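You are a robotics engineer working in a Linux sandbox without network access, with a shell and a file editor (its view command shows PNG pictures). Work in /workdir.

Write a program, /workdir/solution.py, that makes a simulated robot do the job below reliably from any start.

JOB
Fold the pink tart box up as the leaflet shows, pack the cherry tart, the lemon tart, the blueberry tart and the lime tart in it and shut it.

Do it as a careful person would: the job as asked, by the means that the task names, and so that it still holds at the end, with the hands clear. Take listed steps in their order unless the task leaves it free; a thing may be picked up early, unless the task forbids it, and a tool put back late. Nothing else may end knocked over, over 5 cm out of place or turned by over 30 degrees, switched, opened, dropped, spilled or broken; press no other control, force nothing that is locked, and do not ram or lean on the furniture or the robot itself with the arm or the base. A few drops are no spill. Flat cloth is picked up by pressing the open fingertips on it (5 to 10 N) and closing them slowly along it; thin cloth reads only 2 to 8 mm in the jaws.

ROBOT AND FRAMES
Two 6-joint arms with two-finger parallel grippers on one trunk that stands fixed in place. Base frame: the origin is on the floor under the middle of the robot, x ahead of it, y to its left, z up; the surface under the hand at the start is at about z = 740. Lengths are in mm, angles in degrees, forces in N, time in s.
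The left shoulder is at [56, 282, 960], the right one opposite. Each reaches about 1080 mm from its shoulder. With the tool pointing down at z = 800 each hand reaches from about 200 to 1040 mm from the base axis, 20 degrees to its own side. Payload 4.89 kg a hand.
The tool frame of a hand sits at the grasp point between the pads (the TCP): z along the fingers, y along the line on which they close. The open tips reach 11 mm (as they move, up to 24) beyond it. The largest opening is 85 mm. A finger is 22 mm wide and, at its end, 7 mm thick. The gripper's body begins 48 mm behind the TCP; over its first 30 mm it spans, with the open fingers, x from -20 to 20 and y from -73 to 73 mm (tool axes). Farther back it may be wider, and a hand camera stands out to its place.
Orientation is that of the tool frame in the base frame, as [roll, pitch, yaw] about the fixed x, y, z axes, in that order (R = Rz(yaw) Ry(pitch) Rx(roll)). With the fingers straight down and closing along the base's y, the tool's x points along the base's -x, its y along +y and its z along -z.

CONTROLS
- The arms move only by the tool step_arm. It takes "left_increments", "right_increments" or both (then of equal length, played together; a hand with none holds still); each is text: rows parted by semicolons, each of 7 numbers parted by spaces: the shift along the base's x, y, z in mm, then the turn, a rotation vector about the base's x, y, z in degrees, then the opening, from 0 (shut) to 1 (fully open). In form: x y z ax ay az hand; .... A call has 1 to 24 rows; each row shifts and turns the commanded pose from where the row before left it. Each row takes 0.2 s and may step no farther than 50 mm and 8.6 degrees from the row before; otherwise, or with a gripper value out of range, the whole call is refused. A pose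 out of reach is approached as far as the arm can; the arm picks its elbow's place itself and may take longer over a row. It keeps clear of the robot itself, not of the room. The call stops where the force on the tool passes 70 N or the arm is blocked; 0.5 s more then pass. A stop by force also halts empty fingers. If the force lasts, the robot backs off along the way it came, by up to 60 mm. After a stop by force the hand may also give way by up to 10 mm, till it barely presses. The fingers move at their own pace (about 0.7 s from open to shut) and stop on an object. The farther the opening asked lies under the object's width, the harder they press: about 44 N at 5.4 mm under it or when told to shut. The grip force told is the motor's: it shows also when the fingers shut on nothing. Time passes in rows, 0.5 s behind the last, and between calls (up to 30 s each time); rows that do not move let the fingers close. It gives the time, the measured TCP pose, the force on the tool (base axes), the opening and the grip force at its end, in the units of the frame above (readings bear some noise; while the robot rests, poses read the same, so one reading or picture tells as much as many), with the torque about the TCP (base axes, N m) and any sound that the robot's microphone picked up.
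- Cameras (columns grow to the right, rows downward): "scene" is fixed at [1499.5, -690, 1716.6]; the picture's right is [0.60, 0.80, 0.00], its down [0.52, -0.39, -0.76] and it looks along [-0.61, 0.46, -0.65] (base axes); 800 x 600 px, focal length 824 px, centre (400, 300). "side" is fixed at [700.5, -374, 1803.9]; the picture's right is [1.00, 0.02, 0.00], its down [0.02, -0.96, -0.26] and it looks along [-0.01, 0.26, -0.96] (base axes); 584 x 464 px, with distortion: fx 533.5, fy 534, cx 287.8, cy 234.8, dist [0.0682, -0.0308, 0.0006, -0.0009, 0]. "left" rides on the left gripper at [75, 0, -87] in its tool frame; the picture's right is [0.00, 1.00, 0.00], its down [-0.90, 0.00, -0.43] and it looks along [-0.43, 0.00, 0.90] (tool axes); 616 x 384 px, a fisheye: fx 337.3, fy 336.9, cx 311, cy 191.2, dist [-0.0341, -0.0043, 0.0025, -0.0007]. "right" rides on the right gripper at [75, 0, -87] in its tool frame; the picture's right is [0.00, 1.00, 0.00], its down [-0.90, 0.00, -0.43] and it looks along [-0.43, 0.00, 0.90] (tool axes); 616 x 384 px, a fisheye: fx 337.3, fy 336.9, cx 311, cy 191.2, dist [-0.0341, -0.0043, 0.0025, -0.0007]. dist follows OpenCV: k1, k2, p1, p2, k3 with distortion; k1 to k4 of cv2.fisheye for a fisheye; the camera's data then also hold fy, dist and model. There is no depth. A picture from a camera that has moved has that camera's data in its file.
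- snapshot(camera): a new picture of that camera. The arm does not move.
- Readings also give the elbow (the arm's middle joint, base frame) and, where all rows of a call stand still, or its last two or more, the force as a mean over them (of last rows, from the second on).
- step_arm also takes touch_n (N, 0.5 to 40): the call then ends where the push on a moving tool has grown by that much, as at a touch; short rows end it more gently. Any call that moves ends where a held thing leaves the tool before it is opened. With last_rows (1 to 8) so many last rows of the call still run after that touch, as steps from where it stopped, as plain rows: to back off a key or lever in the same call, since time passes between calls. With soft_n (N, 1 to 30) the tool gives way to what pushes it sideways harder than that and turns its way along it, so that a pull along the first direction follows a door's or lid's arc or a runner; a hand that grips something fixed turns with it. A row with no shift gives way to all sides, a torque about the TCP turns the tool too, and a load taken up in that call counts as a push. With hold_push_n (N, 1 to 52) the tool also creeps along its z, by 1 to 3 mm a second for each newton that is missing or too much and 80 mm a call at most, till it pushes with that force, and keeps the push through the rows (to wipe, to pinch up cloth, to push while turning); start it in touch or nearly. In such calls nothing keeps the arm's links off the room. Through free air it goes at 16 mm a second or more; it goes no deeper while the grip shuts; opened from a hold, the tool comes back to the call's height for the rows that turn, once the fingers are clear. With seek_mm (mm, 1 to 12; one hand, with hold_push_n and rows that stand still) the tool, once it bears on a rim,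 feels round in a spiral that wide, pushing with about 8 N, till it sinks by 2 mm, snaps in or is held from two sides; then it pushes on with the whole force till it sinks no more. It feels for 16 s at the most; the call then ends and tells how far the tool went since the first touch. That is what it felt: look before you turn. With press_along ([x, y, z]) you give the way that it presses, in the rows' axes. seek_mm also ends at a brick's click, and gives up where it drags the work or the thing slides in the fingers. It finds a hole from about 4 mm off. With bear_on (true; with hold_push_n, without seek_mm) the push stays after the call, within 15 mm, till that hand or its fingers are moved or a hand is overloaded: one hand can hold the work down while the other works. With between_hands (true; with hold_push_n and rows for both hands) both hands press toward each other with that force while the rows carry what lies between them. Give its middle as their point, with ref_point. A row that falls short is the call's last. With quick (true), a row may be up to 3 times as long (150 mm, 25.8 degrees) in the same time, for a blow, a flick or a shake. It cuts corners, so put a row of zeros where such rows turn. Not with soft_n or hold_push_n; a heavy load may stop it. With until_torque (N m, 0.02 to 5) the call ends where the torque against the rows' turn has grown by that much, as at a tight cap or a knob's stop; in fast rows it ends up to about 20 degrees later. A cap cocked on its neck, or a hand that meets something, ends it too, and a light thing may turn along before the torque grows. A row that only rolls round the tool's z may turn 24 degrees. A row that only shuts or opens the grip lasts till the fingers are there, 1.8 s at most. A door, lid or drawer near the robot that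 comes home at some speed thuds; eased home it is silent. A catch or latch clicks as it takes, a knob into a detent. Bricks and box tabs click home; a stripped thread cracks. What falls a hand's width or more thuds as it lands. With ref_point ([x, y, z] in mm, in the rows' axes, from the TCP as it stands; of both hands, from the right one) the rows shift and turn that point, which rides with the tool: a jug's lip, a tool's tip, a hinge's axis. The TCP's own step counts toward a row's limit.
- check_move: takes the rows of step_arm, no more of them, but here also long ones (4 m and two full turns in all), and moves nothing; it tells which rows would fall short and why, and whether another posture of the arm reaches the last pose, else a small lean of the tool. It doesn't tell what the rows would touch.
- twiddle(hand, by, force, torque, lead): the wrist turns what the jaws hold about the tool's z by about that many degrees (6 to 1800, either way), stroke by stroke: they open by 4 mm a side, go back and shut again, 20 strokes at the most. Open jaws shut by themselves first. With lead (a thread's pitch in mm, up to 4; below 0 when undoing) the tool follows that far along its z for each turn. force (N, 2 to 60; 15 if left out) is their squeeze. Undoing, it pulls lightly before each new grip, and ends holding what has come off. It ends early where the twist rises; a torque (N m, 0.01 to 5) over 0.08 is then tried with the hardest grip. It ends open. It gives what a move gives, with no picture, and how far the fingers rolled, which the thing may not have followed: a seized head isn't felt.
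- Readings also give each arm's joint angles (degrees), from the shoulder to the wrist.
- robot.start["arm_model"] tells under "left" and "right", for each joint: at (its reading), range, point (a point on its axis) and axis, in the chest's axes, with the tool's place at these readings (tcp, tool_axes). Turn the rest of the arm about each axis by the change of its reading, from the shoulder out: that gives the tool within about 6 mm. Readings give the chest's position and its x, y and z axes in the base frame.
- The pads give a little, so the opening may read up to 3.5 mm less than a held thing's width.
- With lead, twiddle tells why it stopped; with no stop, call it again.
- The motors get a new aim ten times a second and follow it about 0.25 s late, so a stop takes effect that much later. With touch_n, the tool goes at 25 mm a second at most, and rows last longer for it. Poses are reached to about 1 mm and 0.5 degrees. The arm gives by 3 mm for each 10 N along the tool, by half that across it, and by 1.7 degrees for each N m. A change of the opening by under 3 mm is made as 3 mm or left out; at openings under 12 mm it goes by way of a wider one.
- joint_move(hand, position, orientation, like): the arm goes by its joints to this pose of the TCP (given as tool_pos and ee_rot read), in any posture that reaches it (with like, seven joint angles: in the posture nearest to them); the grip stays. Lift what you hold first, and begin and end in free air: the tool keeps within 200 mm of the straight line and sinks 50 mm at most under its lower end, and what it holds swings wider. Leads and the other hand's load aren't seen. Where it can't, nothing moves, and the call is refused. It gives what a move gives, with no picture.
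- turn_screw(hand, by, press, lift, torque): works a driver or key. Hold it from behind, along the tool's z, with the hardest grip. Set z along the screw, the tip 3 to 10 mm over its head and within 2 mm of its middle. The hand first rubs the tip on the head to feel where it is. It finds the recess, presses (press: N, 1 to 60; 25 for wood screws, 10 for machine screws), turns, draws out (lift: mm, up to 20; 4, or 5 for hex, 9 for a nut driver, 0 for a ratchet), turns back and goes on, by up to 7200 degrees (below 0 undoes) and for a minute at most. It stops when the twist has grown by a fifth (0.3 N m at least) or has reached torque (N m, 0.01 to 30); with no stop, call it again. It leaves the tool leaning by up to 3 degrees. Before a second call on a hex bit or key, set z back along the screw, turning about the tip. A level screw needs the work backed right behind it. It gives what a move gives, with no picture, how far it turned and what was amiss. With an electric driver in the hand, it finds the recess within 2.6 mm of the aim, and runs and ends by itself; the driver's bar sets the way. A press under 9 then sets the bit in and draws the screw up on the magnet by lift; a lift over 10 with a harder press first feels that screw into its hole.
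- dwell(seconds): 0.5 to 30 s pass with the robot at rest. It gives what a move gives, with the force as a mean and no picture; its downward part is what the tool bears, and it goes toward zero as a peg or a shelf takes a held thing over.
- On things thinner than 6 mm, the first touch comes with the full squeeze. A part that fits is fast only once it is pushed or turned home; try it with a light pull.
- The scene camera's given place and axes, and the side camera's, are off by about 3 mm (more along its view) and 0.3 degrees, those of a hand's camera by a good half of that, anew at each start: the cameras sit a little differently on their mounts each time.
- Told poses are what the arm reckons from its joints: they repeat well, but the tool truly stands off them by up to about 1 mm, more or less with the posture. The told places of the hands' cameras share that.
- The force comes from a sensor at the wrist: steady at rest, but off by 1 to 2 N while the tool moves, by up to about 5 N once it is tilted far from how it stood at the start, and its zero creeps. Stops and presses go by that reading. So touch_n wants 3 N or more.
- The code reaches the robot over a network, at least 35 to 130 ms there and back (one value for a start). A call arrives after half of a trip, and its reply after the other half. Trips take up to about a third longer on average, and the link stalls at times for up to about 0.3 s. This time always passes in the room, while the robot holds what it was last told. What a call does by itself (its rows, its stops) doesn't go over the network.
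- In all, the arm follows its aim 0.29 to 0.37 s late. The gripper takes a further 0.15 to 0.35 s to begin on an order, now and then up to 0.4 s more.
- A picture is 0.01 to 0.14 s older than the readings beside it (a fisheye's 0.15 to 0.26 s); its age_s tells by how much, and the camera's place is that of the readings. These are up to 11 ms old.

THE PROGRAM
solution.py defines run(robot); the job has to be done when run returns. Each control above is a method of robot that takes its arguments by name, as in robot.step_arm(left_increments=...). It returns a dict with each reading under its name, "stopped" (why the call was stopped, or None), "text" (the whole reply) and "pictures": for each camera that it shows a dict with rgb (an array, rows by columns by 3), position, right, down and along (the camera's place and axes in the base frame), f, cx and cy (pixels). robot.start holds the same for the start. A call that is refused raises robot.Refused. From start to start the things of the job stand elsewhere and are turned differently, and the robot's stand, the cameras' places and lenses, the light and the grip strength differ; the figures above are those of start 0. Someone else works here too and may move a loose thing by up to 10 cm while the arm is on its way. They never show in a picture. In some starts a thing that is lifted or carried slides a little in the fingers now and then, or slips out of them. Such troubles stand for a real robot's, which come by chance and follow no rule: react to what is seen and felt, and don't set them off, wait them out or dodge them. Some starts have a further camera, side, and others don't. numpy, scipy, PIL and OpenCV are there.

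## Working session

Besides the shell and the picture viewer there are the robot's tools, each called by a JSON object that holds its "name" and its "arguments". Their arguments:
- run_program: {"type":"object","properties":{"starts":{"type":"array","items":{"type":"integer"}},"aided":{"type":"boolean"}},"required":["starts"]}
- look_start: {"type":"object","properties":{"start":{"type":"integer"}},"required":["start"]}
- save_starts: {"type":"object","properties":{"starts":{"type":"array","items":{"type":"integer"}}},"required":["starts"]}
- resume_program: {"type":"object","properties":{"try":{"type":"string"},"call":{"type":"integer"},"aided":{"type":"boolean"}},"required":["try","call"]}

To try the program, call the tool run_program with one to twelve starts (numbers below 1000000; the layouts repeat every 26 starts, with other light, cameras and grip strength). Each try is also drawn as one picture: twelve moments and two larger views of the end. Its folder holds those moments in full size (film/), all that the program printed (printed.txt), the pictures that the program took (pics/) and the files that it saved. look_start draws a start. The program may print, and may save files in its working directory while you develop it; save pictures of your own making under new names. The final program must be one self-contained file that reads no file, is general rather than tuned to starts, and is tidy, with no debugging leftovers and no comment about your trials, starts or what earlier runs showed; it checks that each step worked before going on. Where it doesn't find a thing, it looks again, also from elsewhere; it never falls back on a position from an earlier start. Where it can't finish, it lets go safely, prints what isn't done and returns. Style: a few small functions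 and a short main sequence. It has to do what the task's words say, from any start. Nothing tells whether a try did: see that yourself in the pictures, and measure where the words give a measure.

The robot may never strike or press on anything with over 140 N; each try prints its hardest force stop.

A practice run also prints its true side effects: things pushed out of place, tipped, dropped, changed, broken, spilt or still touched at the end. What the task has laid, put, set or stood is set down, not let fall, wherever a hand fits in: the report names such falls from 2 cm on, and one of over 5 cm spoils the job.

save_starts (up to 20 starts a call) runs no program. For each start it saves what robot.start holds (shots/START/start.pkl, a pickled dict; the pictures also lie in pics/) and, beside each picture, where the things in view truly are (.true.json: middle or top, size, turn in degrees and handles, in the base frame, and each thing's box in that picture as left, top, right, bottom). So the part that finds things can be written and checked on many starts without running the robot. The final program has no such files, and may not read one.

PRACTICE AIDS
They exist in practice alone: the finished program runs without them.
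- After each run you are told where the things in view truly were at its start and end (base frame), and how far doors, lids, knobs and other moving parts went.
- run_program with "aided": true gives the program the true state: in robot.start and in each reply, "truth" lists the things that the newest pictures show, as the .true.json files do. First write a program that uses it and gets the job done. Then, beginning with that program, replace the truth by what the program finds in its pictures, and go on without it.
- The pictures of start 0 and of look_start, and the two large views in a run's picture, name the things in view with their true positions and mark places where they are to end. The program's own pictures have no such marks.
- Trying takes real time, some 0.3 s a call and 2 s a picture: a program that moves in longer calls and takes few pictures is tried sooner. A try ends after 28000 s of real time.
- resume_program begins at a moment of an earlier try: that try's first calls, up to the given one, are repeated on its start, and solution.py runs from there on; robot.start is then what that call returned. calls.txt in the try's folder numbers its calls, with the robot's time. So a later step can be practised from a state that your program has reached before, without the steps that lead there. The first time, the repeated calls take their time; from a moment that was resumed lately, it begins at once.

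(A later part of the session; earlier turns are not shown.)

```bash
cd /workdir && cat src/g_tarts*
```

```text
# ---------------------------------------------------------------- the tarts

def hover_over(rig, side, name):
    """Bring open jaws just over a tart, following it if it has been moved. Gives the grip for it."""
    heights = [LOW]
    while len(heights) < 9:
        rig.park(-side)
        tart, height = rig.tarts[name], heights[-1]
        grip = plan_grip(side, tart, rig.leaflet, rig.obstacles(name))
        goal = gripping(side, tart, grip)
        rig.travel(side, above(side, goal, goal[2] + height), 190 if height >= LOW else 0)
        seen = tarts_round(rig, side, tart)
        P('hover', name, grip, height, {n: (rig.tarts[n] - ttart(n))[:2].round(1) for n in seen if n + ' tart' in TR}, rig.tarts[name] - tart)
        if name not in seen:
            if height > LOW:
                find_tarts(rig, look_round(rig), [name])
            heights.append(190 if height == LOW else LOW)
        elif norm(rig.tarts[name] - tart) > (15 if height >= LOW else 6):
            heights.append(LOW)
        elif OVER_TART in heights[-2:]:
            return grip
        else:
            heights.append(OVER_TART)
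    raise Failed(f"the {name} tart was not found")


def squeeze(rig, side, width):
    """Close the jaws on a tart in gentle steps till it rests in them.
    As it gives, the robot may take it for lost and stop."""
    steady = 0
    for _ in range(14):
        try:
            rig.set_jaws(side, np.clip(rig.aims[side][6] - 4.25, width, 58))
            steady = steady + 1 if rig.aims[side][6] == width and 0.4 < rig.read(side, "finger_force") < 4 else 0
        except Slipped:
            steady = 0
            rig.wait(2)
        if steady == 3:
            P('squeeze', _, rig.read(side, "gripper_width"), rig.read(side, "finger_force"))
            return
    raise Failed("there is no tart in the jaws")


def carry(rig, side, name, grip, goal):
    """Pick a tart up and set it down with the hand at the goal."""
    start = gripping(side, rig.tarts[name], grip)
    route = plan_route(rig, side, name, start, goal)
    route = np.array([start, *route, route[-1], goal + aim(0, 0, 10), goal, goal])
    off_middle = norm((start[:3] - rig.tarts[name])[:2])
    route[:, 6] = width = 2 * np.sqrt(TART_RADIUS ** 2 - off_middle ** 2) - TART_SQUEEZE
    rig.move(side, [above(side, start, start[2] + OVER_TART)])
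    if rig.move(side, [start], 6, touch_n=3) and rig.tip(side)[2] > start[2] + 4:
        raise Failed(f"a finger came down on something at the {name} tart")
    passed = 1
    while passed < len(route):
        squeeze(rig, side, width)
        try:
            rig.move(side, route[passed:], 22)
        except Slipped:
            pass
        except Failed:
            rig.move(side, route[norm(route[:, :3] - rig.tip(side)).argmin()::-1], 22)
            raise
        passed = len(route) - norm(route[::-1, :3] - rig.tip(side)).argmin()
        rig.tarts[name] = rig.tip(side) * vec(1, 1, 0)
        P('carried', passed, len(route), rig.tip(side), rig.read(side, "gripper_width"), rig.read(side, "finger_force"))
    rig.set_jaws(side, goal[6])
    rig.rise(side)


def move_leaflet(rig, goal):
    """Take the leaflet by its top edge, lift it over the tarts and stand it at the goal."""
    at = lambda pose, up, opening, lift=0: placed(pose, on_board(up, opening, lift))
    locate_leaflet(rig)
    if apart(rig.leaflet, goal) > 25:
        rig.travel(LEFT, at(rig.leaflet, BOARD_LENGTH + 40, 70))
        rig.move(LEFT, [at(rig.leaflet, BOARD_LENGTH - 35, opening)
                        for opening in (70, 70, 50, 35, 20, 10, *[0] * 6)], 20)
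        rig.move(LEFT, [at(pose, BOARD_LENGTH - 35, 0, lift) for pose, lift in
                        [(rig.leaflet, 36)] * 3 + [(goal, 36)] * 2 + [(goal, CARD)] * 2], 15)
        rig.move(LEFT, [at(goal, BOARD_LENGTH + up, 70) for up in [-35] * 5 + [40]], 20)
        rig.leaflet = goal
        locate_leaflet(rig)
        if apart(rig.leaflet, goal) > 25:
            raise Failed("the leaflet is not where it should be")
    rig.leaflet = goal


def draw_in(rig, name, spot):
    grip = hover_over(rig, LEFT, name)
    carry(rig, LEFT, name, grip, gripping(LEFT, spot, grip))


def hand_over(rig, name):
    """The left hand brings a tart into the right's reach. The leaflet makes way for it, and is put back."""
    spot, stand = plan_handover(rig, name)
    gap = outside(rig.leaflet, to_world(rig.box, box_edges({})[:, 0]), *LEAFLET_BASE).min()
    home = to_world(rig.leaflet, [0, max(20 - gap, 0), rig.leaflet[2]])  # beside the blank, never on it
    if attempt(rig, move_leaflet, stand):
        attempt(rig, draw_in, name, spot)
    attempt(rig, move_leaflet, home)


def put_aside(rig, name, sweep):
    try:
        plan_grip(RIGHT, rig.tarts[name], rig.leaflet, rig.obstacles(name))
    except Failed:
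        hand_over(rig, name)
    grip = hover_over(rig, RIGHT, name)
    carry(rig, RIGHT, name, grip, gripping(RIGHT, plan_spot(rig, name, grip, sweep), grip))
    if name not in tarts_round(rig, RIGHT, rig.tarts[name]):
        find_tarts(rig, look_round(rig), [name])


def stage_tarts(rig):
    """Move the tarts out of the way of the blank and the hands. Once the blank is in place, fetch the far ones."""
    stops = [rig.box] + rig.stops
    sweep = np.concatenate([[rig.box]] + [slide(*leg) for leg in zip(stops, stops[1:])])
    for name in sorted(3 * list(rig.tarts), key=lambda n: distance(RIGHT, rig.tarts[n])):
        if off_the_way(sweep, rig.tarts[name]) < 0 or not rig.stops and distance(RIGHT, rig.tarts[name]) > NEAR:
            put_aside(rig, name, sweep)
```

```bash
cd /workdir && cat src/a_geometry.py src/b_vision.py src/c_arms.py
```

```text
"""Fold the pink tart box, pack the four tarts in it and shut it.

A thing's pose is (x, y, heading). Its own frame has u along the heading, v to the left and z up
from the table. The box's frame lies in the middle of its floor, with u toward the lid.
"""
import contextlib
import itertools
import re

import cv2
import numpy as np
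from scipy.optimize import linear_sum_assignment
from scipy.spatial import KDTree
from scipy.spatial.transform import Rotation

TABLE_Z = 740.0
LEFT, RIGHT = 1, -1
HAND = {LEFT: "left", RIGHT: "right"}


class Failed(Exception):
    """A step could not be done."""


class Slipped(Failed):
    """A move ended because the jaws seemed to lose what they held."""


# ---------------------------------------------------------------- geometry

def vec(*values):
    return np.array(values, float)


def sin(degrees):
    return np.sin(np.radians(degrees))


def cos(degrees):
    return np.cos(np.radians(degrees))


def norm(vectors):
    return np.linalg.norm(vectors, axis=-1)


def wrap(degrees):
    return (degrees + 180) % 360 - 180


def grid(*axes):
    return np.array(list(itertools.product(*axes)), float)


def to_world(pose, points):
    """Points of a thing's frame in the world's. Poses and points broadcast."""
    (x, y, heading), (u, v, z) = (np.moveaxis(np.asarray(a, float), -1, 0) for a in (pose, points))
    c, s = cos(heading), sin(heading)
    return np.stack(np.broadcast_arrays(x + c * u - s * v, y + s * u + c * v, z), -1)


def to_local(pose, points):
    return to_world(pose * vec(0, 0, -1), points - pose * vec(1, 1, 0))


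def apart(pose, other):
    return norm(vec(*(pose - other)[:2], 3 * wrap(pose[2] - other[2])))


def outline(corners, z=0.0, spacing=14):
    """Points along a convex polygon's edges, and the same points moved 1 mm outward."""
    corners, rows = np.array(corners, float), []
    for a, b in zip(corners, np.roll(corners, -1, 0)):
        count = max(1, round(norm(b - a) / spacing))
        out = vec(b[1] - a[1], a[0] - b[0]) / norm(b - a)
        out *= np.sign(out @ (a - corners.mean(0)))
        rows += [[[*p, z], [*p + out, z]] for p in a + np.outer(np.arange(count) + 0.5, b - a) / count]
    return np.array(rows)


def ring(radius, centre=(0, 0), count=12):
    angles = np.arange(count) * 360 / count
    return np.c_[cos(angles), sin(angles)] * radius + centre


# ---------------------------------------------------------------- the things

CARD, WALL, LID = 3.0, 50.8, 162.5
SIDE_V, EAR_U, FRONT_U, BACK_U, WING_V = 81.3, 83.3, -86.8, 87.0, 76.7
FLAP_U = BACK_U + WALL + LID


def strip(u0, half0, u1, half1):
    return [(u0, -half0), (u1, -half1), (u1, half1), (u0, half0)]


# name: (parent, a point of the crease, the way from the crease to the free edge, corners)
PANELS = {
    "front": (None, (FRONT_U, 0), (-1, 0), strip(FRONT_U, 83, -140, 83)),
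    "inner wall": ("front", (-140, 0), (-1, 0), strip(-140, 78, -194, 78)),
    "back": (None, (BACK_U, 0), (1, 0), strip(BACK_U, 83, BACK_U + WALL, 83)),
    "lid": ("back", (BACK_U + WALL, 0), (1, 0), strip(BACK_U + WALL, 78, FLAP_U, 78)),
    "flap": ("lid", (FLAP_U, 0), (1, 0), strip(FLAP_U, 72, 345, 61)),
}
for _side, _name in HAND.items():
    PANELS[f"{_name} side"] = (None, (0, _side * SIDE_V), (0, _side), vec(1, _side) * [
        (-EAR_U, SIDE_V), (EAR_U, SIDE_V), (EAR_U, 133), (-EAR_U, 133)])
    PANELS[f"{_name} wing"] = ("lid", (202, _side * WING_V), (0, _side), vec(1, _side) * [
        (144, 78), (155, 98), (190, 121), (279, 121), (295, 78)])
    for _end, _where in ((-1, "front"), (1, "back")):
        PANELS[f"{_name} {_where} ear"] = (f"{_name} side", (_end * EAR_U, 0), (_end, 0), vec(_end, _side) * [
            (EAR_U, 85), (142, 85), (142, 122), (122, 132), (EAR_U, 132)])


def panel_edges(name, folds):
    """A panel's outline in the box's frame, with the creases bent by the angles in folds."""
    edges = outline(PANELS[name][3], CARD).reshape(-1, 3)
    while name:
        parent, (u, v), (du, dv), _ = PANELS[name]
        crease = vec(u, v, CARD / 2)
        edges = crease + Rotation.from_rotvec(vec(dv, -du, 0) * folds.get(name, 0), degrees=True).apply(edges - crease)
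        name = parent
    return edges.reshape(-1, 2, 3)


def box_edges(folds):
    return np.concatenate([panel_edges(name, folds) for name in PANELS])


# The leaflet's frame lies in the middle of its foot. The board leans toward +v.
BOARD_HALF, BOARD_LENGTH, BOARD_UP = 210, 305, vec(0, 0.495, 0.869)
LEAFLET_BASE = (-BOARD_HALF, 0), (BOARD_HALF, 200)
DRAWINGS = [ring(29, (u, up), 8) for u in (-150, -50, 50, 151) for up in (140, 225)] + [
    [(69, 12), (133, 12), (133, 82), (69, 82)], [(-146, 45), (-94, 14), (-54, 52), (-105, 87)]]
LEAFLET_EDGES = np.concatenate([outline(d) for d in DRAWINGS])[..., :2] @ [(1, 0, 0), BOARD_UP]

# The table's frame lies in its near right corner.
TABLE_EDGES = np.array([e for e in outline([(0, 0), (900, 0), (900, 500), (0, 500)], spacing=25) if min(e[0, :2]) == 0])

TART_RADIUS, TART_SQUEEZE = 27.5, 5.5
TART_RINGS = np.array([[(*p, z) for p in ring(r, count=16)]  # three in the filling, two at the crust, one outside
                       for r, z in ((7, 18), (13, 18), (18, 18), (25, 18), (30, 18), (43, 9))])
CRUST = (0.87, 0.72, 0.5)  # colours are relative to the table's
FILLINGS = {"cherry": (0.82, 0.55, 0.45), "lemon": (1.03, 0.98, 0.55),
            "blueberry": (0.7, 0.6, 0.65), "lime": (0.8, 1.05, 0.55)}


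# ---------------------------------------------------------------- seeing

FAINT, CLEAR = -0.5, -0.26  # likenesses to a tart


class View:
    """A picture, with its colours taken relative to the table's."""

    def __init__(self, picture):
        self.camera = picture
        rgb = cv2.GaussianBlur(picture["rgb"].astype(np.float32), (0, 0), 0.8)
        r, g, b = cv2.split(rgb)
        magenta = (r + b - 2 * g) / (r + g + b + 30)
        lit = r > 0.7 * np.percentile(r, 97)
        wood = lit & (magenta < np.percentile(magenta[lit], 8) + 0.015)
        self.colour = rgb / np.median(rgb[wood], axis=0)
        bright = np.clip((self.colour[..., 0] - 0.58) * 8, -1, 1)
        visible = np.clip((self.colour[..., 0] - 0.2) * 8, 0, 1)
        pink = np.clip((magenta - np.median(magenta[wood]) - 0.065) * 25, -1, 1)
        warm = np.log(np.sqrt(self.colour[..., 0] + 0.1) / (self.colour[..., 2] + 0.3))
        crust = np.clip((warm - cv2.GaussianBlur(warm, (0, 0), 6)) * 25, -1, 1)
        self.layers = {"pink": pink * visible, "bright": bright, "crust": crust * visible, "colour": self.colour}

    def project(self, points):
        c = self.camera
        rays = (points + vec(0, 0, TABLE_Z) - c["position"]) @ np.transpose([c["right"], c["down"], c["along"]])
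        x, y, z = np.moveaxis(rays, -1, 0)
        x, y, k = x / np.maximum(z, 1), y / np.maximum(z, 1), c.get("dist")
        r2 = x * x + y * y + 1e-12
        if c.get("model") == "fisheye":
            angle = np.arctan(np.sqrt(r2))
            scale = angle * np.polyval([*k[::-1], 1], angle ** 2) / np.sqrt(r2)
            x, y = x * scale, y * scale
        elif k is not None:
            scale = np.polyval([k[4], k[1], k[0], 1], np.minimum(r2, 1))
            x, y = x * scale, y * scale
        return c["f"] * x + c["cx"] - 0.5, c.get("fy", c["f"]) * y + c["cy"] - 0.5

    def sample(self, layer, points):
        """A layer's values at a table (rows by columns) of world points; 0 outside the picture."""
        return cv2.remap(self.layers[layer], *np.float32(self.project(points)), cv2.INTER_LINEAR)


def contrast(views, layer, edges, poses, reach):
    """For each pose, how clearly the layer is set inside the edges and clear outside them."""
    step = (edges[:, 1] - edges[:, 0]) * reach
    inside, outside = (to_world(poses[:, None], edges[:, 0] + k * step) for k in (-1, 1))
    return np.mean([np.minimum(v.sample(layer, inside), -v.sample(layer, outside)).clip(0) for v in views], (0, 2))


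def fit(views, layer, edges, poses, step):
    """Narrow a grid of poses, step mm apart, down to the one that fits best; gives it and its score."""
    around = grid(*[(-1, 0, 1)] * 3) * vec(1, 1, 0.25)
    while True:
        scores = contrast(views, layer, edges, poses, max(step, 1.2))
        if step < 0.4:
            pose = poses[scores.argmax()]
            return pose, max(contrast([view], layer, edges, pose[None], 2.5)[0] for view in views)
        step /= 2
        best = poses[np.argsort(-scores)[:40 if step > 2 else 4]]
        poses = np.unique((best[:, None] + around * step).reshape(-1, 3), axis=0)


def poses_around(pose, span_u, span_v, span_heading, step):
    spans = (span_u, step), (span_v, step), (span_heading, step / 4)
    offsets = grid(*(np.arange(-(span // k), span // k + 1) * k for span, k in spans))
    return to_world(pose, offsets) + vec(0, 0, pose[2])


def unlike(seen, colour, strengths):
    """How far colours are from one that glare may pale and shade deepen. Hue counts more than brightness."""
    return np.min([norm((seen - 1 + k * (1 - vec(*colour))) @ (np.eye(3) - 0.17)).mean(1) for k in strengths], 0)


def likeness(view, spots):
    """How like each kind of tart each spot looks: a filling, a crust, and a pale or pink ground round it."""
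    points = spots[:, None] + TART_RINGS.reshape(-1, 3)
    colours = view.sample("colour", points).reshape(len(spots), -1, 16, 3)
    pink, crust = (view.sample(layer, points).reshape(len(spots), -1, 16) for layer in ("pink", "crust"))
    colours[:, -1][pink[:, -1] > 0] = 1
    colours /= np.median(colours[:, -1, :, 0], 1).clip(0.5)[:, None, None, None]
    quarters = colours[:, :3].reshape(-1, 3, 4, 4, 3).mean((1, 3))
    rim = 0.4 * crust[:, 3] - 0.25 * crust[:, 4] - 0.5 * pink[:, 3].clip(0)
    ground = (1 - colours[:, -1].min(2)).clip(0.15, 0.6).mean(1)
    shape = rim.mean(1) - unlike(colours[:, 3], CRUST, (1, 1.5)) - ground
    return np.array([shape - 1.5 * unlike(quarters, filling, (0.5, 1, 1.6)) for filling in FILLINGS.values()])


def tarts_in(views, spots):
    """The places among the spots that look at least faintly like a tart, each with its likeness to every kind."""
    scores, found = np.max([likeness(view, spots) for view in views], (0, 1)), []
    while scores.max() > FAINT - 0.1:
        spot = spots[scores.argmax()]
        near = spot + grid(range(-6, 7), range(-6, 7), [0])
        fine = np.max([likeness(view, near) for view in views], 0)
        if fine.max() > FAINT:
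            found.append((near[fine.max(0).argmax()], dict(zip(FILLINGS, fine.max(1)))))
        scores[norm(spots - spot) < 45] = -1
    return found


# ---------------------------------------------------------------- the arms' reach

DOWN = Rotation.from_euler("y", 180, degrees=True)
FINGERTIP = vec(0, 0, 24)  # from the TCP
WRIST = vec(0, 0, -266)  # from the fingertip
TRUNK_EDGE = vec(185, 0, 88)  # of the room that the robot keeps clear round its trunk
NEAR, FAR, FARTHEST = 885, 1020, 1084  # how far from its shoulder a hand gets at a tart: upright, tilted, almost flat
SHORT = 20  # how far short of its middle a tart can be gripped
OVER_TART, LOW, HIGH = 26, 100, 340  # heights that clear a tart, the box's walls and the leaflet


def aim(u, v, z, yaw=0, lean=(0, 0), opening=0):
    """A hand's pose: the place of the shut fingertips, the way its top leans in degrees, and its
    yaw, which is 0 with the camera toward -u."""
    return vec(u, v, z, *lean, yaw, opening)


def beside(side, u, v, z, out=0, forward=0, opening=0):
    """An aim with the camera turned to the hand's own side, so that both hands fit side by side."""
    return aim(u, v, z, -90 * side, (forward, side * out), opening)


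def parked(side):
    return aim(410, 520 * side, HIGH + 20, opening=85)


def placed(frame, aims):
    """Aims of a thing's frame in the world's."""
    aims, spin = np.asarray(aims), frame * vec(0, 0, 1)
    tips = to_world(frame, aims[..., :3])
    return np.concatenate([tips, to_world(spin, aims[..., 3:6]) + spin, aims[..., 6:] + 0 * tips[..., :1]], -1)


def orientation(aims):
    lean = Rotation.from_rotvec(np.cross([0, 0, 1], aims[..., 3:6]), degrees=True)
    return lean * Rotation.from_rotvec(aims[..., 3:6] * vec(0, 0, 1), degrees=True) * DOWN


def shoulder(side):
    return vec(60, 420 * side, 220)


def distance(side, points):
    return norm((points - shoulder(side))[..., :2])


def bearing(vectors):
    return np.degrees(np.arctan2(vectors[..., 1], vectors[..., 0]))


def swing(side, aims):
    """The bearing of the plane in which the arm bends."""
    span = (aims[:, :3] + orientation(aims).apply(WRIST) - shoulder(side))[:, :2]
    return bearing(span) + side * np.degrees(np.arcsin(134 / norm(span).clip(135)))


def unwound(side, aims):
    """The aims, with whole turns added to their yaws so that these lie in the wrist's range."""
    aims = np.array(aims)
    aims[:, 5] -= 360 * np.round((aims[:, 5] - swing(side, aims)) / 360)
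    return aims


def arm_shape(side, aims):
    """For each aim: balls that cover the arm (centres, radii), and what it has to spare
    before it is stretched out, folded up, at the end of its wrist's turn or at the trunk."""
    turn, tips, jaw, plane, up = orientation(aims), aims[:, :3], aims[:, 6] / 2, swing(side, aims), vec(0, 0, 1)
    wrist = tips + turn.apply(WRIST)
    ahead = np.c_[cos(plane), sin(plane), 0 * plane]
    out = side * np.cross(up, ahead)
    link = side * np.cross(turn.apply(up), out)
    link /= norm(link)[:, None]
    cuff = wrist - 100 * link + 127 * out
    stretch = norm(cuff - shoulder(side))
    bend = np.arccos(((stretch ** 2 + 425 ** 2 - 392 ** 2) / (850 * stretch)).clip(-1, 1))
    rise = np.arcsin((cuff - shoulder(side))[:, 2] / stretch) + bend
    elbow = shoulder(side) + 425 * (np.cos(rise)[:, None] * ahead + np.sin(rise)[:, None] * up)
    tool = lambda x, y, z: tips + turn.apply(np.stack(np.broadcast_arrays(x, y, z), -1))
    limbs = [(shoulder(side) - 138 * out, elbow - 138 * out, 68), (elbow, cuff, 40),
             (cuff + 20 * out, wrist - 100 * link, 40), (wrist - 120 * link, wrist, 42),
             (tool(0, 0, -286), tool(0, 0, -120), 43),
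             (tool(0, -40 - jaw / 4, -94), tool(0, 40 + jaw / 4, -94), 23), (tool(0, 0, -120), tool(75, 0, -120), 28),
             (tool(0, -jaw, -12), tool(0, jaw, -12), 14), (elbow - 138 * out, elbow, 55)]
    centres = np.concatenate([np.linspace(a, b, 5, axis=1) for a, b, _ in limbs], 1)
    trunk = (centres[:, 10:25] - TRUNK_EDGE)[..., ::2].max(2).min(1) - 42
    spare = [2 * (816 - stretch), stretch - 170, 5 * (175 - abs(wrap(aims[:, 5] - plane))), trunk]
    return centres, np.repeat([radius for *_, radius in limbs], 5), spare


def board_gap(leaflet, points):
    """The distance to the leaflet's board and the space under it."""
    local = to_local(leaflet, points)
    local[..., 2] = np.maximum(local[..., 2], (local[..., 1] / BOARD_UP[1]).clip(0, BOARD_LENGTH) * BOARD_UP[2])
    up = (local @ BOARD_UP).clip(0, BOARD_LENGTH)[..., None] * BOARD_UP
    return norm(local - up - local.clip(-BOARD_HALF, BOARD_HALF) * vec(1, 0, 0))


def arm_room(side, aims, leaflet, obstacles=()):
    """For each aim, the mm to spare before the arm runs out of reach or meets the leaflet or an obstacle."""
    centres, radii, spare = arm_shape(side, aims.reshape(-1, 7))
    gaps = board_gap(leaflet, centres)
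    if len(obstacles):
        gaps = np.minimum(gaps, KDTree(obstacles).query(centres, distance_upper_bound=120)[0] - 2)
    return np.min([*spare, (gaps - radii).min(1)], 0).reshape(aims.shape[:-1])


def arms_apart(left_aims, right_aims):
    (left, radii, _), (right, _, _) = arm_shape(LEFT, left_aims), arm_shape(RIGHT, right_aims)
    radii[[0, 3, 4]] += 14, 20, 40  # the robot keeps farther from its shoulders and elbows
    return (norm(left[:, :, None] - right[:, None]) - radii - radii[:, None]).min((1, 2))


def room_to_rise(side, aims):
    """How far an arm stays from the other, parked one as it comes down to the aims or leaves them."""
    return np.min([arms_apart(*(aims + aim(0, 0, z), parked(-side)[None])[::side]) for z in (130, 240, HIGH)], 0)


def above(side, pose, height):
    """The aim raised to a height, and drawn in as far as the arm's reach asks."""
    if height <= pose[2]:
        return pose
    inward = aim(*(shoulder(side) - pose[:3])[:2], 0)
    poses = pose + aim(0, 0, height - pose[2]) + np.outer(np.arange(0, 0.4, 0.004), inward)
    return poses[np.argmax(arm_shape(side, poses)[2][0] > 10)]
```

```bash
cd /workdir && cat src/d_plan.py src/e_rig.py src/f_find.py
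```

```text
# ---------------------------------------------------------------- planning

MIDDLE = vec(75, 0, 0)  # of the flat blank
CRAMPED_AIMS = np.array([
    (beside(LEFT, 0, 151, 0), beside(RIGHT, 0, -151, 0)),
    (beside(LEFT, 110, 115, 26, 5), beside(RIGHT, 0, -40, 0, 10)),
    (beside(LEFT, -110, 115, 26, 5), beside(RIGHT, 0, -40, 0, 10)),
    (beside(LEFT, 202, 142, 0), beside(RIGHT, -125, -110, 26, 5)),
    (beside(LEFT, 202, 54, 0), beside(RIGHT, 202, -142, 0)),
    (beside(LEFT, 68, 0, 0, 19, 13), aim(-150, -50, LOW)),
    (beside(LEFT, 68, 0, 0, 19, 13), aim(-214, 0, 30)),
    (beside(LEFT, 68, 0, 0, 19, 13), beside(RIGHT, -183, 0, 8, 0, -30)),
    (beside(LEFT, 68, 0, 0, 19, 13), beside(RIGHT, -75, 0, 71)),
    (beside(LEFT, 60, -125, 40, 25, 15), beside(RIGHT, -68, 0, 61, 0, -8)),
    (beside(LEFT, 60, -125, LOW, 25, 15), aim(-214, 0, 0)),
    (beside(LEFT, 190, 20, 0, 10), aim(363, -10, 0, 180)),
    (aim(-100, 0, 35, 0, (-30, 10)), aim(343, 0, 20)),
    (aim(-100, 0, 60, 0, (-8, 0)), beside(RIGHT, 48, 0, 68, 10))])


def outside(pose, points, low, high):
    """How far the points lie outside a rectangle in a thing's frame."""
    local = to_local(pose, points)[..., :2]
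    return norm(local - local.clip(low, high))


def best(choices, margins, enough, cost, what):
    """The choice with the widest margins; among those that have enough, the cheapest."""
    margin = np.min(margins, 0)
    index = np.where(margin < 0, -np.inf, np.minimum(margin, enough) - cost).argmax()
    if margin[index] < 0:
        raise Failed(f"no room {what}")
    return choices[index]


def plan_work_pose(table, leaflet):
    """Where both arms get at all of the blank."""
    offsets = grid(range(150, 440, 15), range(90, 280, 15), range(-20, 31, 4))
    poses = to_world(table, offsets) + table * vec(0, 0, 1)
    borne = to_local(table, to_world(poses[:, None], [(-130, -90, 0), (-130, 90, 0), (280, -70, 0)]))
    poses = poses[borne[..., :2].min((1, 2)) > 0]
    margins = []
    for left, right in CRAMPED_AIMS:
        left, right = placed(poses, left), placed(poses, right)
        margins += [arm_room(LEFT, left, leaflet), arm_room(RIGHT, right, leaflet), arms_apart(left, right)]
    return best(poses, margins, 40, -np.minimum(margins, 80).mean(0), "to fold the box")


def slide(start, goal, count=12):
    """The blank's poses as it slides from start to goal, turning about its middle."""
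    goal = vec(*goal[:2], start[2] + wrap(goal[2] - start[2]))
    middles = np.linspace(*(to_world(p, MIDDLE) + p * vec(0, 0, 1) for p in (start, goal)), count)
    return to_world(middles, -MIDDLE) + middles * vec(0, 0, 1)


def plan_hauls(table, box, work):
    """The blank's stops on its way to the work pose. A half turn is made at the table's edge."""
    if abs(wrap(box[2] - work[2])) < 80:
        return [work]
    pivot = to_world(table, [to_local(table, work)[0] + MIDDLE[0], 90, table[2]])
    stops = [pivot + vec(0, 0, turn) for turn in (170, 85)]
    return [to_world(stop, vec(0, 0, stop[2]) - MIDDLE) for stop in stops] + [work]


def plan_hold(rig, side, pose):
    """A holding hand's pose, leant as far as it takes to clear the leaflet and the other arm."""
    leans = grid(*[[0]] * 3, range(-30, 16, 5), range(-25, 26, 5), [0], [0])
    aims = placed(rig.frame, pose + leans)
    margins = [arm_room(side, aims + aim(0, 0, z), rig.leaflet) for z in (-10, 30)]
    for v in (58, 151):
        other = placed(rig.frame, [beside(-side, pose[0], -side * v, 20)])
        margins.append(arms_apart(*(aims, other)[::side]) + 10)
    return best(pose + leans, margins, 20, abs(leans).sum(1) / 4, "to hold the box")


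def off_the_way(sweep, spots):
    """The room that tarts at these spots leave to the blank on its way, and to the hands at its end."""
    return np.minimum(outside(sweep[:, None], spots, (-180, -125), (330, 125)).min(0) - 44,
                      outside(sweep[-1], spots, (-225, -165), (375, 165)) - 29)


def tart_aims(spots, yaws, tilts):
    """Open jaws round tarts. The hand tilts toward its camera, so both pads stay level."""
    x, y, z = np.transpose(spots)
    z = z + 2 + 9 * sin(abs(tilts))
    return np.stack(np.broadcast_arrays(x, y, z, -tilts * cos(yaws), -tilts * sin(yaws), yaws, 72), -1)


def plan_grip(side, tart, leaflet, obstacles):
    """The yaw (against the arm's bearing) and the least tilt with which a hand gets at a tart."""
    grips = grid(range(-180, 181, 5), (0, 15, 25, 35, -45, -52))
    aims = gripping(side, tart, grips.T)
    margins = [arm_room(side, aims, leaflet, obstacles) - 6, room_to_rise(side, aims) - 6]
    return best(grips, margins, 25, abs(grips) @ (0.01, 0.4), "to grip the tart")


def gripping(side, spots, grip):
    """A hand's aims at tarts. One that lies a little too far is taken by its near part."""
    way, short = bearing(spots - shoulder(side)), np.clip(distance(side, spots) - FARTHEST, 0, SHORT)
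    return tart_aims(spots - np.transpose([short * cos(way), short * sin(way), 0 * way]), grip[0] + way, grip[1])


def plan_spot(rig, name, grip, sweep):
    """Where the right hand sets a tart down: out of the way, or failing that, where it can take it anew.
    A hand that lies almost flat only draws the tart in a little."""
    flat = grip[1] < 0
    spots = to_world(rig.table, grid(range(50, 950, 10), range(50, 560, 10), [0]))
    spots = spots[distance(RIGHT, spots) < (FAR if flat else NEAR - 20)]
    aims, in_the_way = gripping(RIGHT, spots, grip), off_the_way(sweep, spots) < 12
    spots[in_the_way, 2] = CARD
    margins = [norm(spots - tart) - 70 for tart in rig.other_tarts(name)] + [
        outside(rig.leaflet, spots, *LEAFLET_BASE) - 50, room_to_rise(RIGHT, aims) - 12,
        arm_room(RIGHT, aims, rig.leaflet, rig.obstacles(name)) - 6,
        arm_room(RIGHT, gripping(RIGHT, spots, (0, 35 * flat)), rig.leaflet) - 6]
    by_the_box = to_world(sweep[-1], [-100, 200, 0])
    cost = norm(spots - rig.tarts[name]) if flat else norm(spots - by_the_box) + 2500 * in_the_way
    return best(spots, margins, 15, cost / 25, "to put the tart aside")


def on_board(up, opening=0, lift=0):
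    """Jaws astride the leaflet's board, in the leaflet's frame."""
    return aim(*BOARD_UP * up + vec(0, 0, lift), 0, (0, 30), opening)


def plan_handover(rig, name):
    """Where the right arm can take a tart over from the left, and where the leaflet is out of the left's way."""
    tart, obstacles = rig.tarts[name], rig.obstacles(name)
    if distance(LEFT, tart) > FARTHEST + SHORT:
        raise Failed(f"the {name} tart is out of reach")
    spots = tart + grid(range(-200, 1, 10), range(-200, 41, 10), [0])
    margins = [arm_room(RIGHT, gripping(RIGHT, spots, (-170, -52)), rig.leaflet, obstacles) - 10,
               outside(rig.leaflet, spots, *LEAFLET_BASE) - 35, norm(spots[:, None] - obstacles).min(1) - 45]
    spot = best(spots, margins, 20, abs(spots - tart) @ (0.02, 0.1, 0), "to hand the tart over")
    stands = poses_around(to_world(rig.leaflet, [0, -180, rig.leaflet[2]]), 160, 180, 25, 20)
    centres, radii, _ = arm_shape(LEFT, gripping(LEFT, np.array([tart, spot]), (165, -52)))
    margins = [(board_gap(stands[:, None, None], centres) - radii).min((1, 2)) - 8,
               outside(stands[:, None], np.vstack([rig.obstacles(), spot + TART_RINGS[4]]), *LEAFLET_BASE).min(1) - 5,
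               arm_shape(LEFT, placed(stands, on_board(BOARD_LENGTH + 40)))[2][0],
               to_local(rig.table, stands)[:, 1] - 30]
    return spot, best(stands, margins, 25, norm(stands - rig.leaflet) / 50, "to move the leaflet")


def plan_route(rig, side, name, start, goal):
    """Aims that carry a tart by way of one corner: over the table, round the leaflet, and as low as may be."""
    (start, goal), obstacles = unwound(side, [start, goal]), rig.obstacles(name)
    corners = (start + goal) / 2 + grid(*[range(-300, 301, 50)] * 2, *[[0]] * 5)
    corners = corners[(outside(rig.table, corners[:, :3], (30, 30), (900, 600)) == 0)
                      & (arms_apart(*(corners, parked(-side)[None])[::side]) > 30)]
    routes = np.concatenate([np.linspace(a, b, 15, axis=1) for a, b in ((start, corners), (corners, goal))], 1)
    near = norm(routes[..., None, :2] - obstacles[:, :2]) < 45 + 0.5 * obstacles[:, 2].clip(0, 50)
    routes[..., 2] += (near * obstacles[:, 2]).max(2, initial=8) + 9
    margins = [arm_room(side, routes, rig.leaflet, obstacles)[:, 2:-2].min(1),
               board_gap(rig.leaflet, routes[..., :3]).min(1) - TART_RADIUS]
    cost = (norm(np.diff(routes[..., :3], axis=1)) * routes[:, 1:, 2]).sum(1) / 2000
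    return best(routes, margins, 15, cost, "to carry the tart")


# ---------------------------------------------------------------- the robot

class Rig:
    """The robot, and what it knows of the things on the table."""

    def __init__(self, robot):
        self.robot, self.reading = robot, robot.start
        self.aims = {side: parked(side) for side in HAND}
        self.holder, self.holding_force, self.presses = None, 0, 0  # the hand that bears on the box
        self.camera_shift = np.zeros(3)  # of the right hand's camera, in the tool's axes
        self.table = self.leaflet = self.box = self.work_pose = self.stops = None
        self.tarts, self.packed, self.folds, self.clicks = dict.fromkeys(FILLINGS), [], {}, 0
        for side in HAND:
            self.take_measured_aim(side)

    @property
    def frame(self):
        """The box's frame, turned about while the lid points at the robot."""
        return self.box + vec(0, 0, 180) * (abs(wrap(self.box[2] - self.table[2])) > 110)

    def other_tarts(self, name):
        return [tart for other, tart in self.tarts.items() if other != name] + self.packed

    def obstacles(self, name=None):
        """Points on the raised card and on all tarts but the named one."""
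        card = to_world(self.box, box_edges(self.folds)[:, 0])
        return np.concatenate([card[card[:, 2] > 10]] + [tart + TART_RINGS[4, ::2] for tart in self.other_tarts(name)])

    def read(self, side, what):
        return np.array(self.reading[f"{HAND[side]}_{what}"], float)

    def turn(self, side):
        return Rotation.from_euler("xyz", self.read(side, "ee_rot"), degrees=True)

    def tip(self, side):
        return self.read(side, "tool_pos") + self.turn(side).apply(FINGERTIP) - vec(0, 0, TABLE_Z)

    def force(self, side):
        """The force on a hand, in the box's axes."""
        return to_local(self.frame * vec(0, 0, 1), self.read(side, "contact_force"))

    def take_measured_aim(self, side):
        top = self.turn(side).apply([0, 0, -1])
        lean = np.degrees(top[:2] / np.sinc(np.arccos(min(top[2], 1)) / np.pi))
        pose = aim(*self.tip(side), 0, lean, self.aims[side][6])
        pose[5] = -(orientation(pose).inv() * self.turn(side)).as_rotvec(degrees=True)[2]
        self.aims[side] = unwound(side, [pose])[0]

    def move(self, side, aims, step=35, **options):
        """Take one hand through aims in the world's frame. Tells whether a touch ended the move."""
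        path = [self.aims[side]]
        for goal in unwound(side, aims):
            change = goal - path[-1]
            count = int(np.ceil(max(1, norm(change[:3]) / step, norm(change[3:6]) / 7)))
            path += [np.append(pose[:6], goal[6]) for pose in np.linspace(path[-1], goal, count + 1)[1:]]
        path = np.array(path)
        turns = orientation(path)
        rows = np.c_[np.diff(path[:, :3] - turns.apply(FINGERTIP), axis=0),
                     (turns[1:] * turns[:-1].inv()).as_rotvec(degrees=True), path[1:, 6] / 85]
        for first in range(0, len(rows), 24):
            hands = {side: rows[first:first + 24]}
            if not options and self.holder != -side:  # without rows the other hand would give up its push
                hands[-side] = 0 * hands[side] + aim(0, 0, 0, opening=self.aims[-side][6] / 85)
            self.reading = self.robot.step_arm(**options, **{
                f"{HAND[hand]}_increments": ";".join(" ".join(f"{value:.4f}" for value in row) for row in batch)
                for hand, batch in hands.items()})
            self.aims[side] = path[first + len(hands[side])]
            self.clicks += str(self.reading.get("heard")).count("click")
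            why = self.reading["stopped"] or ""
            if why or "out of reach" in self.reading["text"]:
                for hand in hands:
                    self.take_measured_aim(hand)
                jolt = re.search(rf"row (\d+) \({HAND[-side]} hand", why)
                if jolt and self.holder == -side and self.presses < 4:  # the holding hand has let off
                    P('!! jolt', why)
                    self.take_measured_aim(-side)
                    self.press()
                    return self.move(side, path[first + int(jolt[1]):], step, **options)
                if why and "touch_n" in options:
                    return True
                raise (Slipped if "left the tool" in why else Failed)(why or f"the {HAND[side]} arm is out of reach")
        return False

    def press(self):
        """The holding hand bears down where it stands, and keeps on doing so."""
        self.presses += 1
        self.move(self.holder, [self.aims[self.holder] - aim(*to_world(self.frame * vec(0, 0, 1), [creep, 0, 0]))
                                for creep in (0, 0, 0, 1, 2, 3, 3, 3, 3)],
                  hold_push_n=self.holding_force, bear_on=True, press_along=[0, 0, -1])

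    def work(self, side, aims, step=35, **options):
        """The same, for aims in the box's frame."""
        return self.move(side, placed(self.frame, aims), step, **options)

    def set_jaws(self, side, opening):
        self.move(side, [np.append(self.aims[side][:6], opening)] * 3)

    def rise(self, side, height=LOW):
        """Lift a hand. A press leaves its aim deeper than it was told, so the aim is then read anew."""
        pose = self.aims[side]
        if self.holder == side:
            self.holder = None
            self.move(side, [pose + aim(0, 0, z) for z in [6, 12, 20] + [height + 16 - pose[2]] * 4])
            self.take_measured_aim(side)
        elif pose[2] < height - 10:
            self.move(side, [above(side, pose, pose[2] + 20), above(side, pose, height)])

    def travel(self, side, goal, height=LOW):
        """Go up, across and down to an aim in the world's frame."""
        self.rise(side, height)
        ends = lambda z: unwound(side, [above(side, pose, z) for pose in (self.aims[side], goal)])
        height = max(height, self.aims[side][2], goal[2])
        if self.leaflet is not None and arm_room(side, np.linspace(*ends(height), 15), self.leaflet).min() < 10:
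            height = max(height, HIGH)
        up, across = ends(height)
        self.move(side, [up, across, across, above(side, goal, min(height, goal[2] + 15)), goal], 40)

    def approach(self, side, goal, height=LOW):
        """The same, for an aim in the box's frame."""
        self.travel(side, placed(self.frame, goal), height)

    def park(self, *sides):
        for side in sides:
            if norm(self.aims[side] - parked(side)) > 10:
                self.travel(side, parked(side))

    def wait(self, seconds=0.5):
        self.reading = self.robot.dwell(seconds=seconds)

    def look(self, *cameras):
        self.wait()
        for side in set(HAND) - {self.holder}:  # the aims drift a little from call to call
            self.take_measured_aim(side)
        pictures = {camera: dict(self.robot.snapshot(camera=camera)["pictures"][camera]) for camera in cameras}
        if "right" in pictures:
            pictures["right"]["position"] = self.turn(RIGHT).apply(self.camera_shift) + pictures["right"]["position"]
        return [View(picture) for picture in pictures.values()]


# ---------------------------------------------------------------- finding things

STRAY = 135  # how far a tart may be from where it was last seen
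VIEWPOINTS = [[(150, 150, 0), (400, 100, 45)], [(600, 200, 0), (150, 100, 70)], [(650, 50, 60), (300, 250, -30)]]


def look_round(rig):
    """Yields ever more pictures of the table, taken from one place after another."""
    views = []
    rig.park(LEFT)
    for places in VIEWPOINTS:
        for u, v, yaw in places:
            rig.travel(RIGHT, above(RIGHT, placed(rig.table, aim(u, v, 0, yaw, opening=85)), HIGH))
            views += rig.look("right")
        yield views
        views += rig.look("scene")


def update_tarts(rig, views, spots, lost=()):
    """Note where the tarts are seen, telling them apart by their last places and their fillings. Gives their names."""
    for tart in rig.packed:
        spots = spots[norm(spots - tart) > 45]
    names, seen = list(rig.tarts), {}
    moved = lambda name, place: STRAY if name in lost else min(norm(place - rig.tarts[name]), STRAY)
    found = [(place, kinds) for place, kinds in tarts_in(views, spots)
             if max(kinds.values()) > CLEAR or any(moved(name, place) < 15 for name in names)]
    costs = [[moved(name, place) / STRAY - kinds[name] for place, kinds in found] for name in names]
    for row, column in zip(*linear_sum_assignment(costs)):
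        name, (place, _) = names[row], found[column]
        if name in lost or moved(name, place) < STRAY:
            seen[name] = place
    rig.tarts.update(seen)
    return set(seen)


def tarts_round(rig, side, place):
    return update_tarts(rig, rig.look(HAND[side]), place + grid(*[range(-STRAY, STRAY, 5)] * 2, [0]))


def find_tarts(rig, rounds, names):
    spots = to_world(rig.table, grid(range(20, 1000, 6), range(20, 620, 6), [0]))
    spots = spots[(np.minimum(distance(LEFT, spots), distance(RIGHT, spots)) < FARTHEST + 45)
                  & (outside(rig.leaflet, spots, (-BOARD_HALF, 0), (BOARD_HALF, 500)) > 10)]
    for views in rounds:
        if update_tarts(rig, views, spots, names) >= set(names):
            return
    raise Failed("not all tarts were found")


def survey(rig):
    """Find the table, the blank, the leaflet and the tarts, and choose where to fold."""
    for side in HAND:
        rig.travel(side, aim(430, 420 * side, HIGH + 20, opening=85))
    first = rig.look("scene", "left", "right")
    rig.table, _ = fit(first, "bright", TABLE_EDGES, poses_around(vec(300, -200, 0), 260, 400, 64, 24), 24)
    rounds = look_round(rig)
    for views in rounds:
        rig.table, table = fit(first + views, "bright", TABLE_EDGES, poses_around(rig.table, 200, 200, 24, 24), 24)
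        middle, left = (to_world(rig.table, [440, v, rig.table[2]]) for v in (230, 400))
        rig.box, box = fit(first + views, "pink", box_edges({})[::2], poses_around(middle, 260, 230, 180, 32), 32)
        rig.leaflet, leaflet = fit(first[1:] + views, "pink", LEAFLET_EDGES, poses_around(left, 320, 130, 24, 16), 16)
        if table > 0.15 and box > 0.08 and leaflet > 0.04:
            find_tarts(rig, itertools.chain([views], rounds), list(rig.tarts))
            rig.work_pose = plan_work_pose(rig.table, rig.leaflet)
            rig.stops = plan_hauls(rig.table, rig.box, rig.work_pose)
            return
    raise Failed("the table, the blank or the leaflet was not found")


def fit_leaflet(rig, views, span=128):
    """The leaflet's pose, or None if it isn't seen."""
    pose, score = fit(views, "pink", LEAFLET_EDGES, poses_around(rig.leaflet, 160, span, 32, 16), 16)
    return pose if score > 0.045 else None


def locate_leaflet(rig):
    rig.park(LEFT)
    rig.travel(RIGHT, parked(RIGHT) + aim(0, 0, 0, 60, (-10, -20)))
    pose = fit_leaflet(rig, rig.look("scene", "right"), 400)
    P('leaflet', pose, TR.get('box leaflet', {}).get('centre'), TR.get('box leaflet', {}).get('yaw'))
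    if pose is None:
        raise Failed("the leaflet was not found")
    rig.leaflet = pose


def overview(rig, side=RIGHT):
    """The right hand's picture of the box from above one of its sides."""
    rig.rise(RIGHT)
    rig.park(LEFT)
    rig.travel(RIGHT, above(RIGHT, placed(rig.frame, beside(side, 75, 50 * side, 0, opening=85)), 190))
    return rig.look("right")


def fit_box(rig, views):
    pose, score = fit(views, "pink", box_edges(rig.folds), poses_around(rig.box, 120, 120, 24, 12), 12)
    if score < 0.04:
        raise Failed("the box was not found")
    return pose


def locate_box(rig):
    views = overview(rig)
    rig.box = fit_box(rig, views)
    return views


def check_unmoved(rig, side):
    seen = fit_box(rig, rig.look(HAND[side]))
    P('hold', 'seen', to_local(rig.box, seen)[:2].round(1), (seen - rig.box)[2].round(1))
    if norm(seen - rig.box) > 14:
        raise Failed("the box has moved")


def true_up(rig):
    """The camera's error turns with the hand, so two pictures of the box half a turn apart tell it."""
    first, second = (fit_box(rig, overview(rig, side)) for side in (LEFT, RIGHT))
    if norm(first - second) > 20:
        raise Failed("the box has moved")
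    rig.camera_shift += rig.turn(RIGHT).inv().apply((first - second) * vec(0.5, 0.5, 0))
    rig.box = (first + second) / 2


def confirm(rig, folds, side=RIGHT):
    """Take note of new folds, if the card is no longer seen where it was."""
    views, before = overview(rig, side), rig.folds
    rig.folds = {**before, **folds}
    rig.box = fit_box(rig, views)
    for name in folds:
        old, new = box_edges({**rig.folds, name: 0}), box_edges(rig.folds)
        moved = norm(new - old)[:, 0] > 15
        was, now = (contrast(views, "pink", edges[moved], rig.box[None], 3)[0] for edges in (old, new))
        P('confirm', name, '%.2f %.2f' % (was, now), 'err', (to_local(rig.box, tbox())[:2].round(1), wrap(tbox()[2] - rig.box[2]).round(1)) if 'box' in TR else '')
        if was > now + 0.12:
            rig.folds = before
            raise Failed(f"the {name} is not folded")


def check_shut(rig):
    """Seen from over its right side, a shut box shows no card beyond its walls."""
    rim = outline(strip(FRONT_U - 1.5, SIDE_V, BACK_U + 1.5, SIDE_V), WALL + CARD, 21)
    rim[:len(rim) // 4, :, 2] = 0
    views = overview(rig)
    rig.box, _ = fit(views, "pink", rim, poses_around(rig.box, 120, 120, 24, 12), 12)
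    beyond = views[0].sample("pink", to_world(rig.box, rim[:, 0] + 6 * (rim[:, 1] - rim[:, 0])).reshape(4, -1, 3))
    P('shut', beyond.mean(1), to_local(rig.box, tbox())[:2] if 'box' in TR else '')
    if beyond.mean(1).max() > 0:
        raise Failed("the lid stands out beyond the walls")
```

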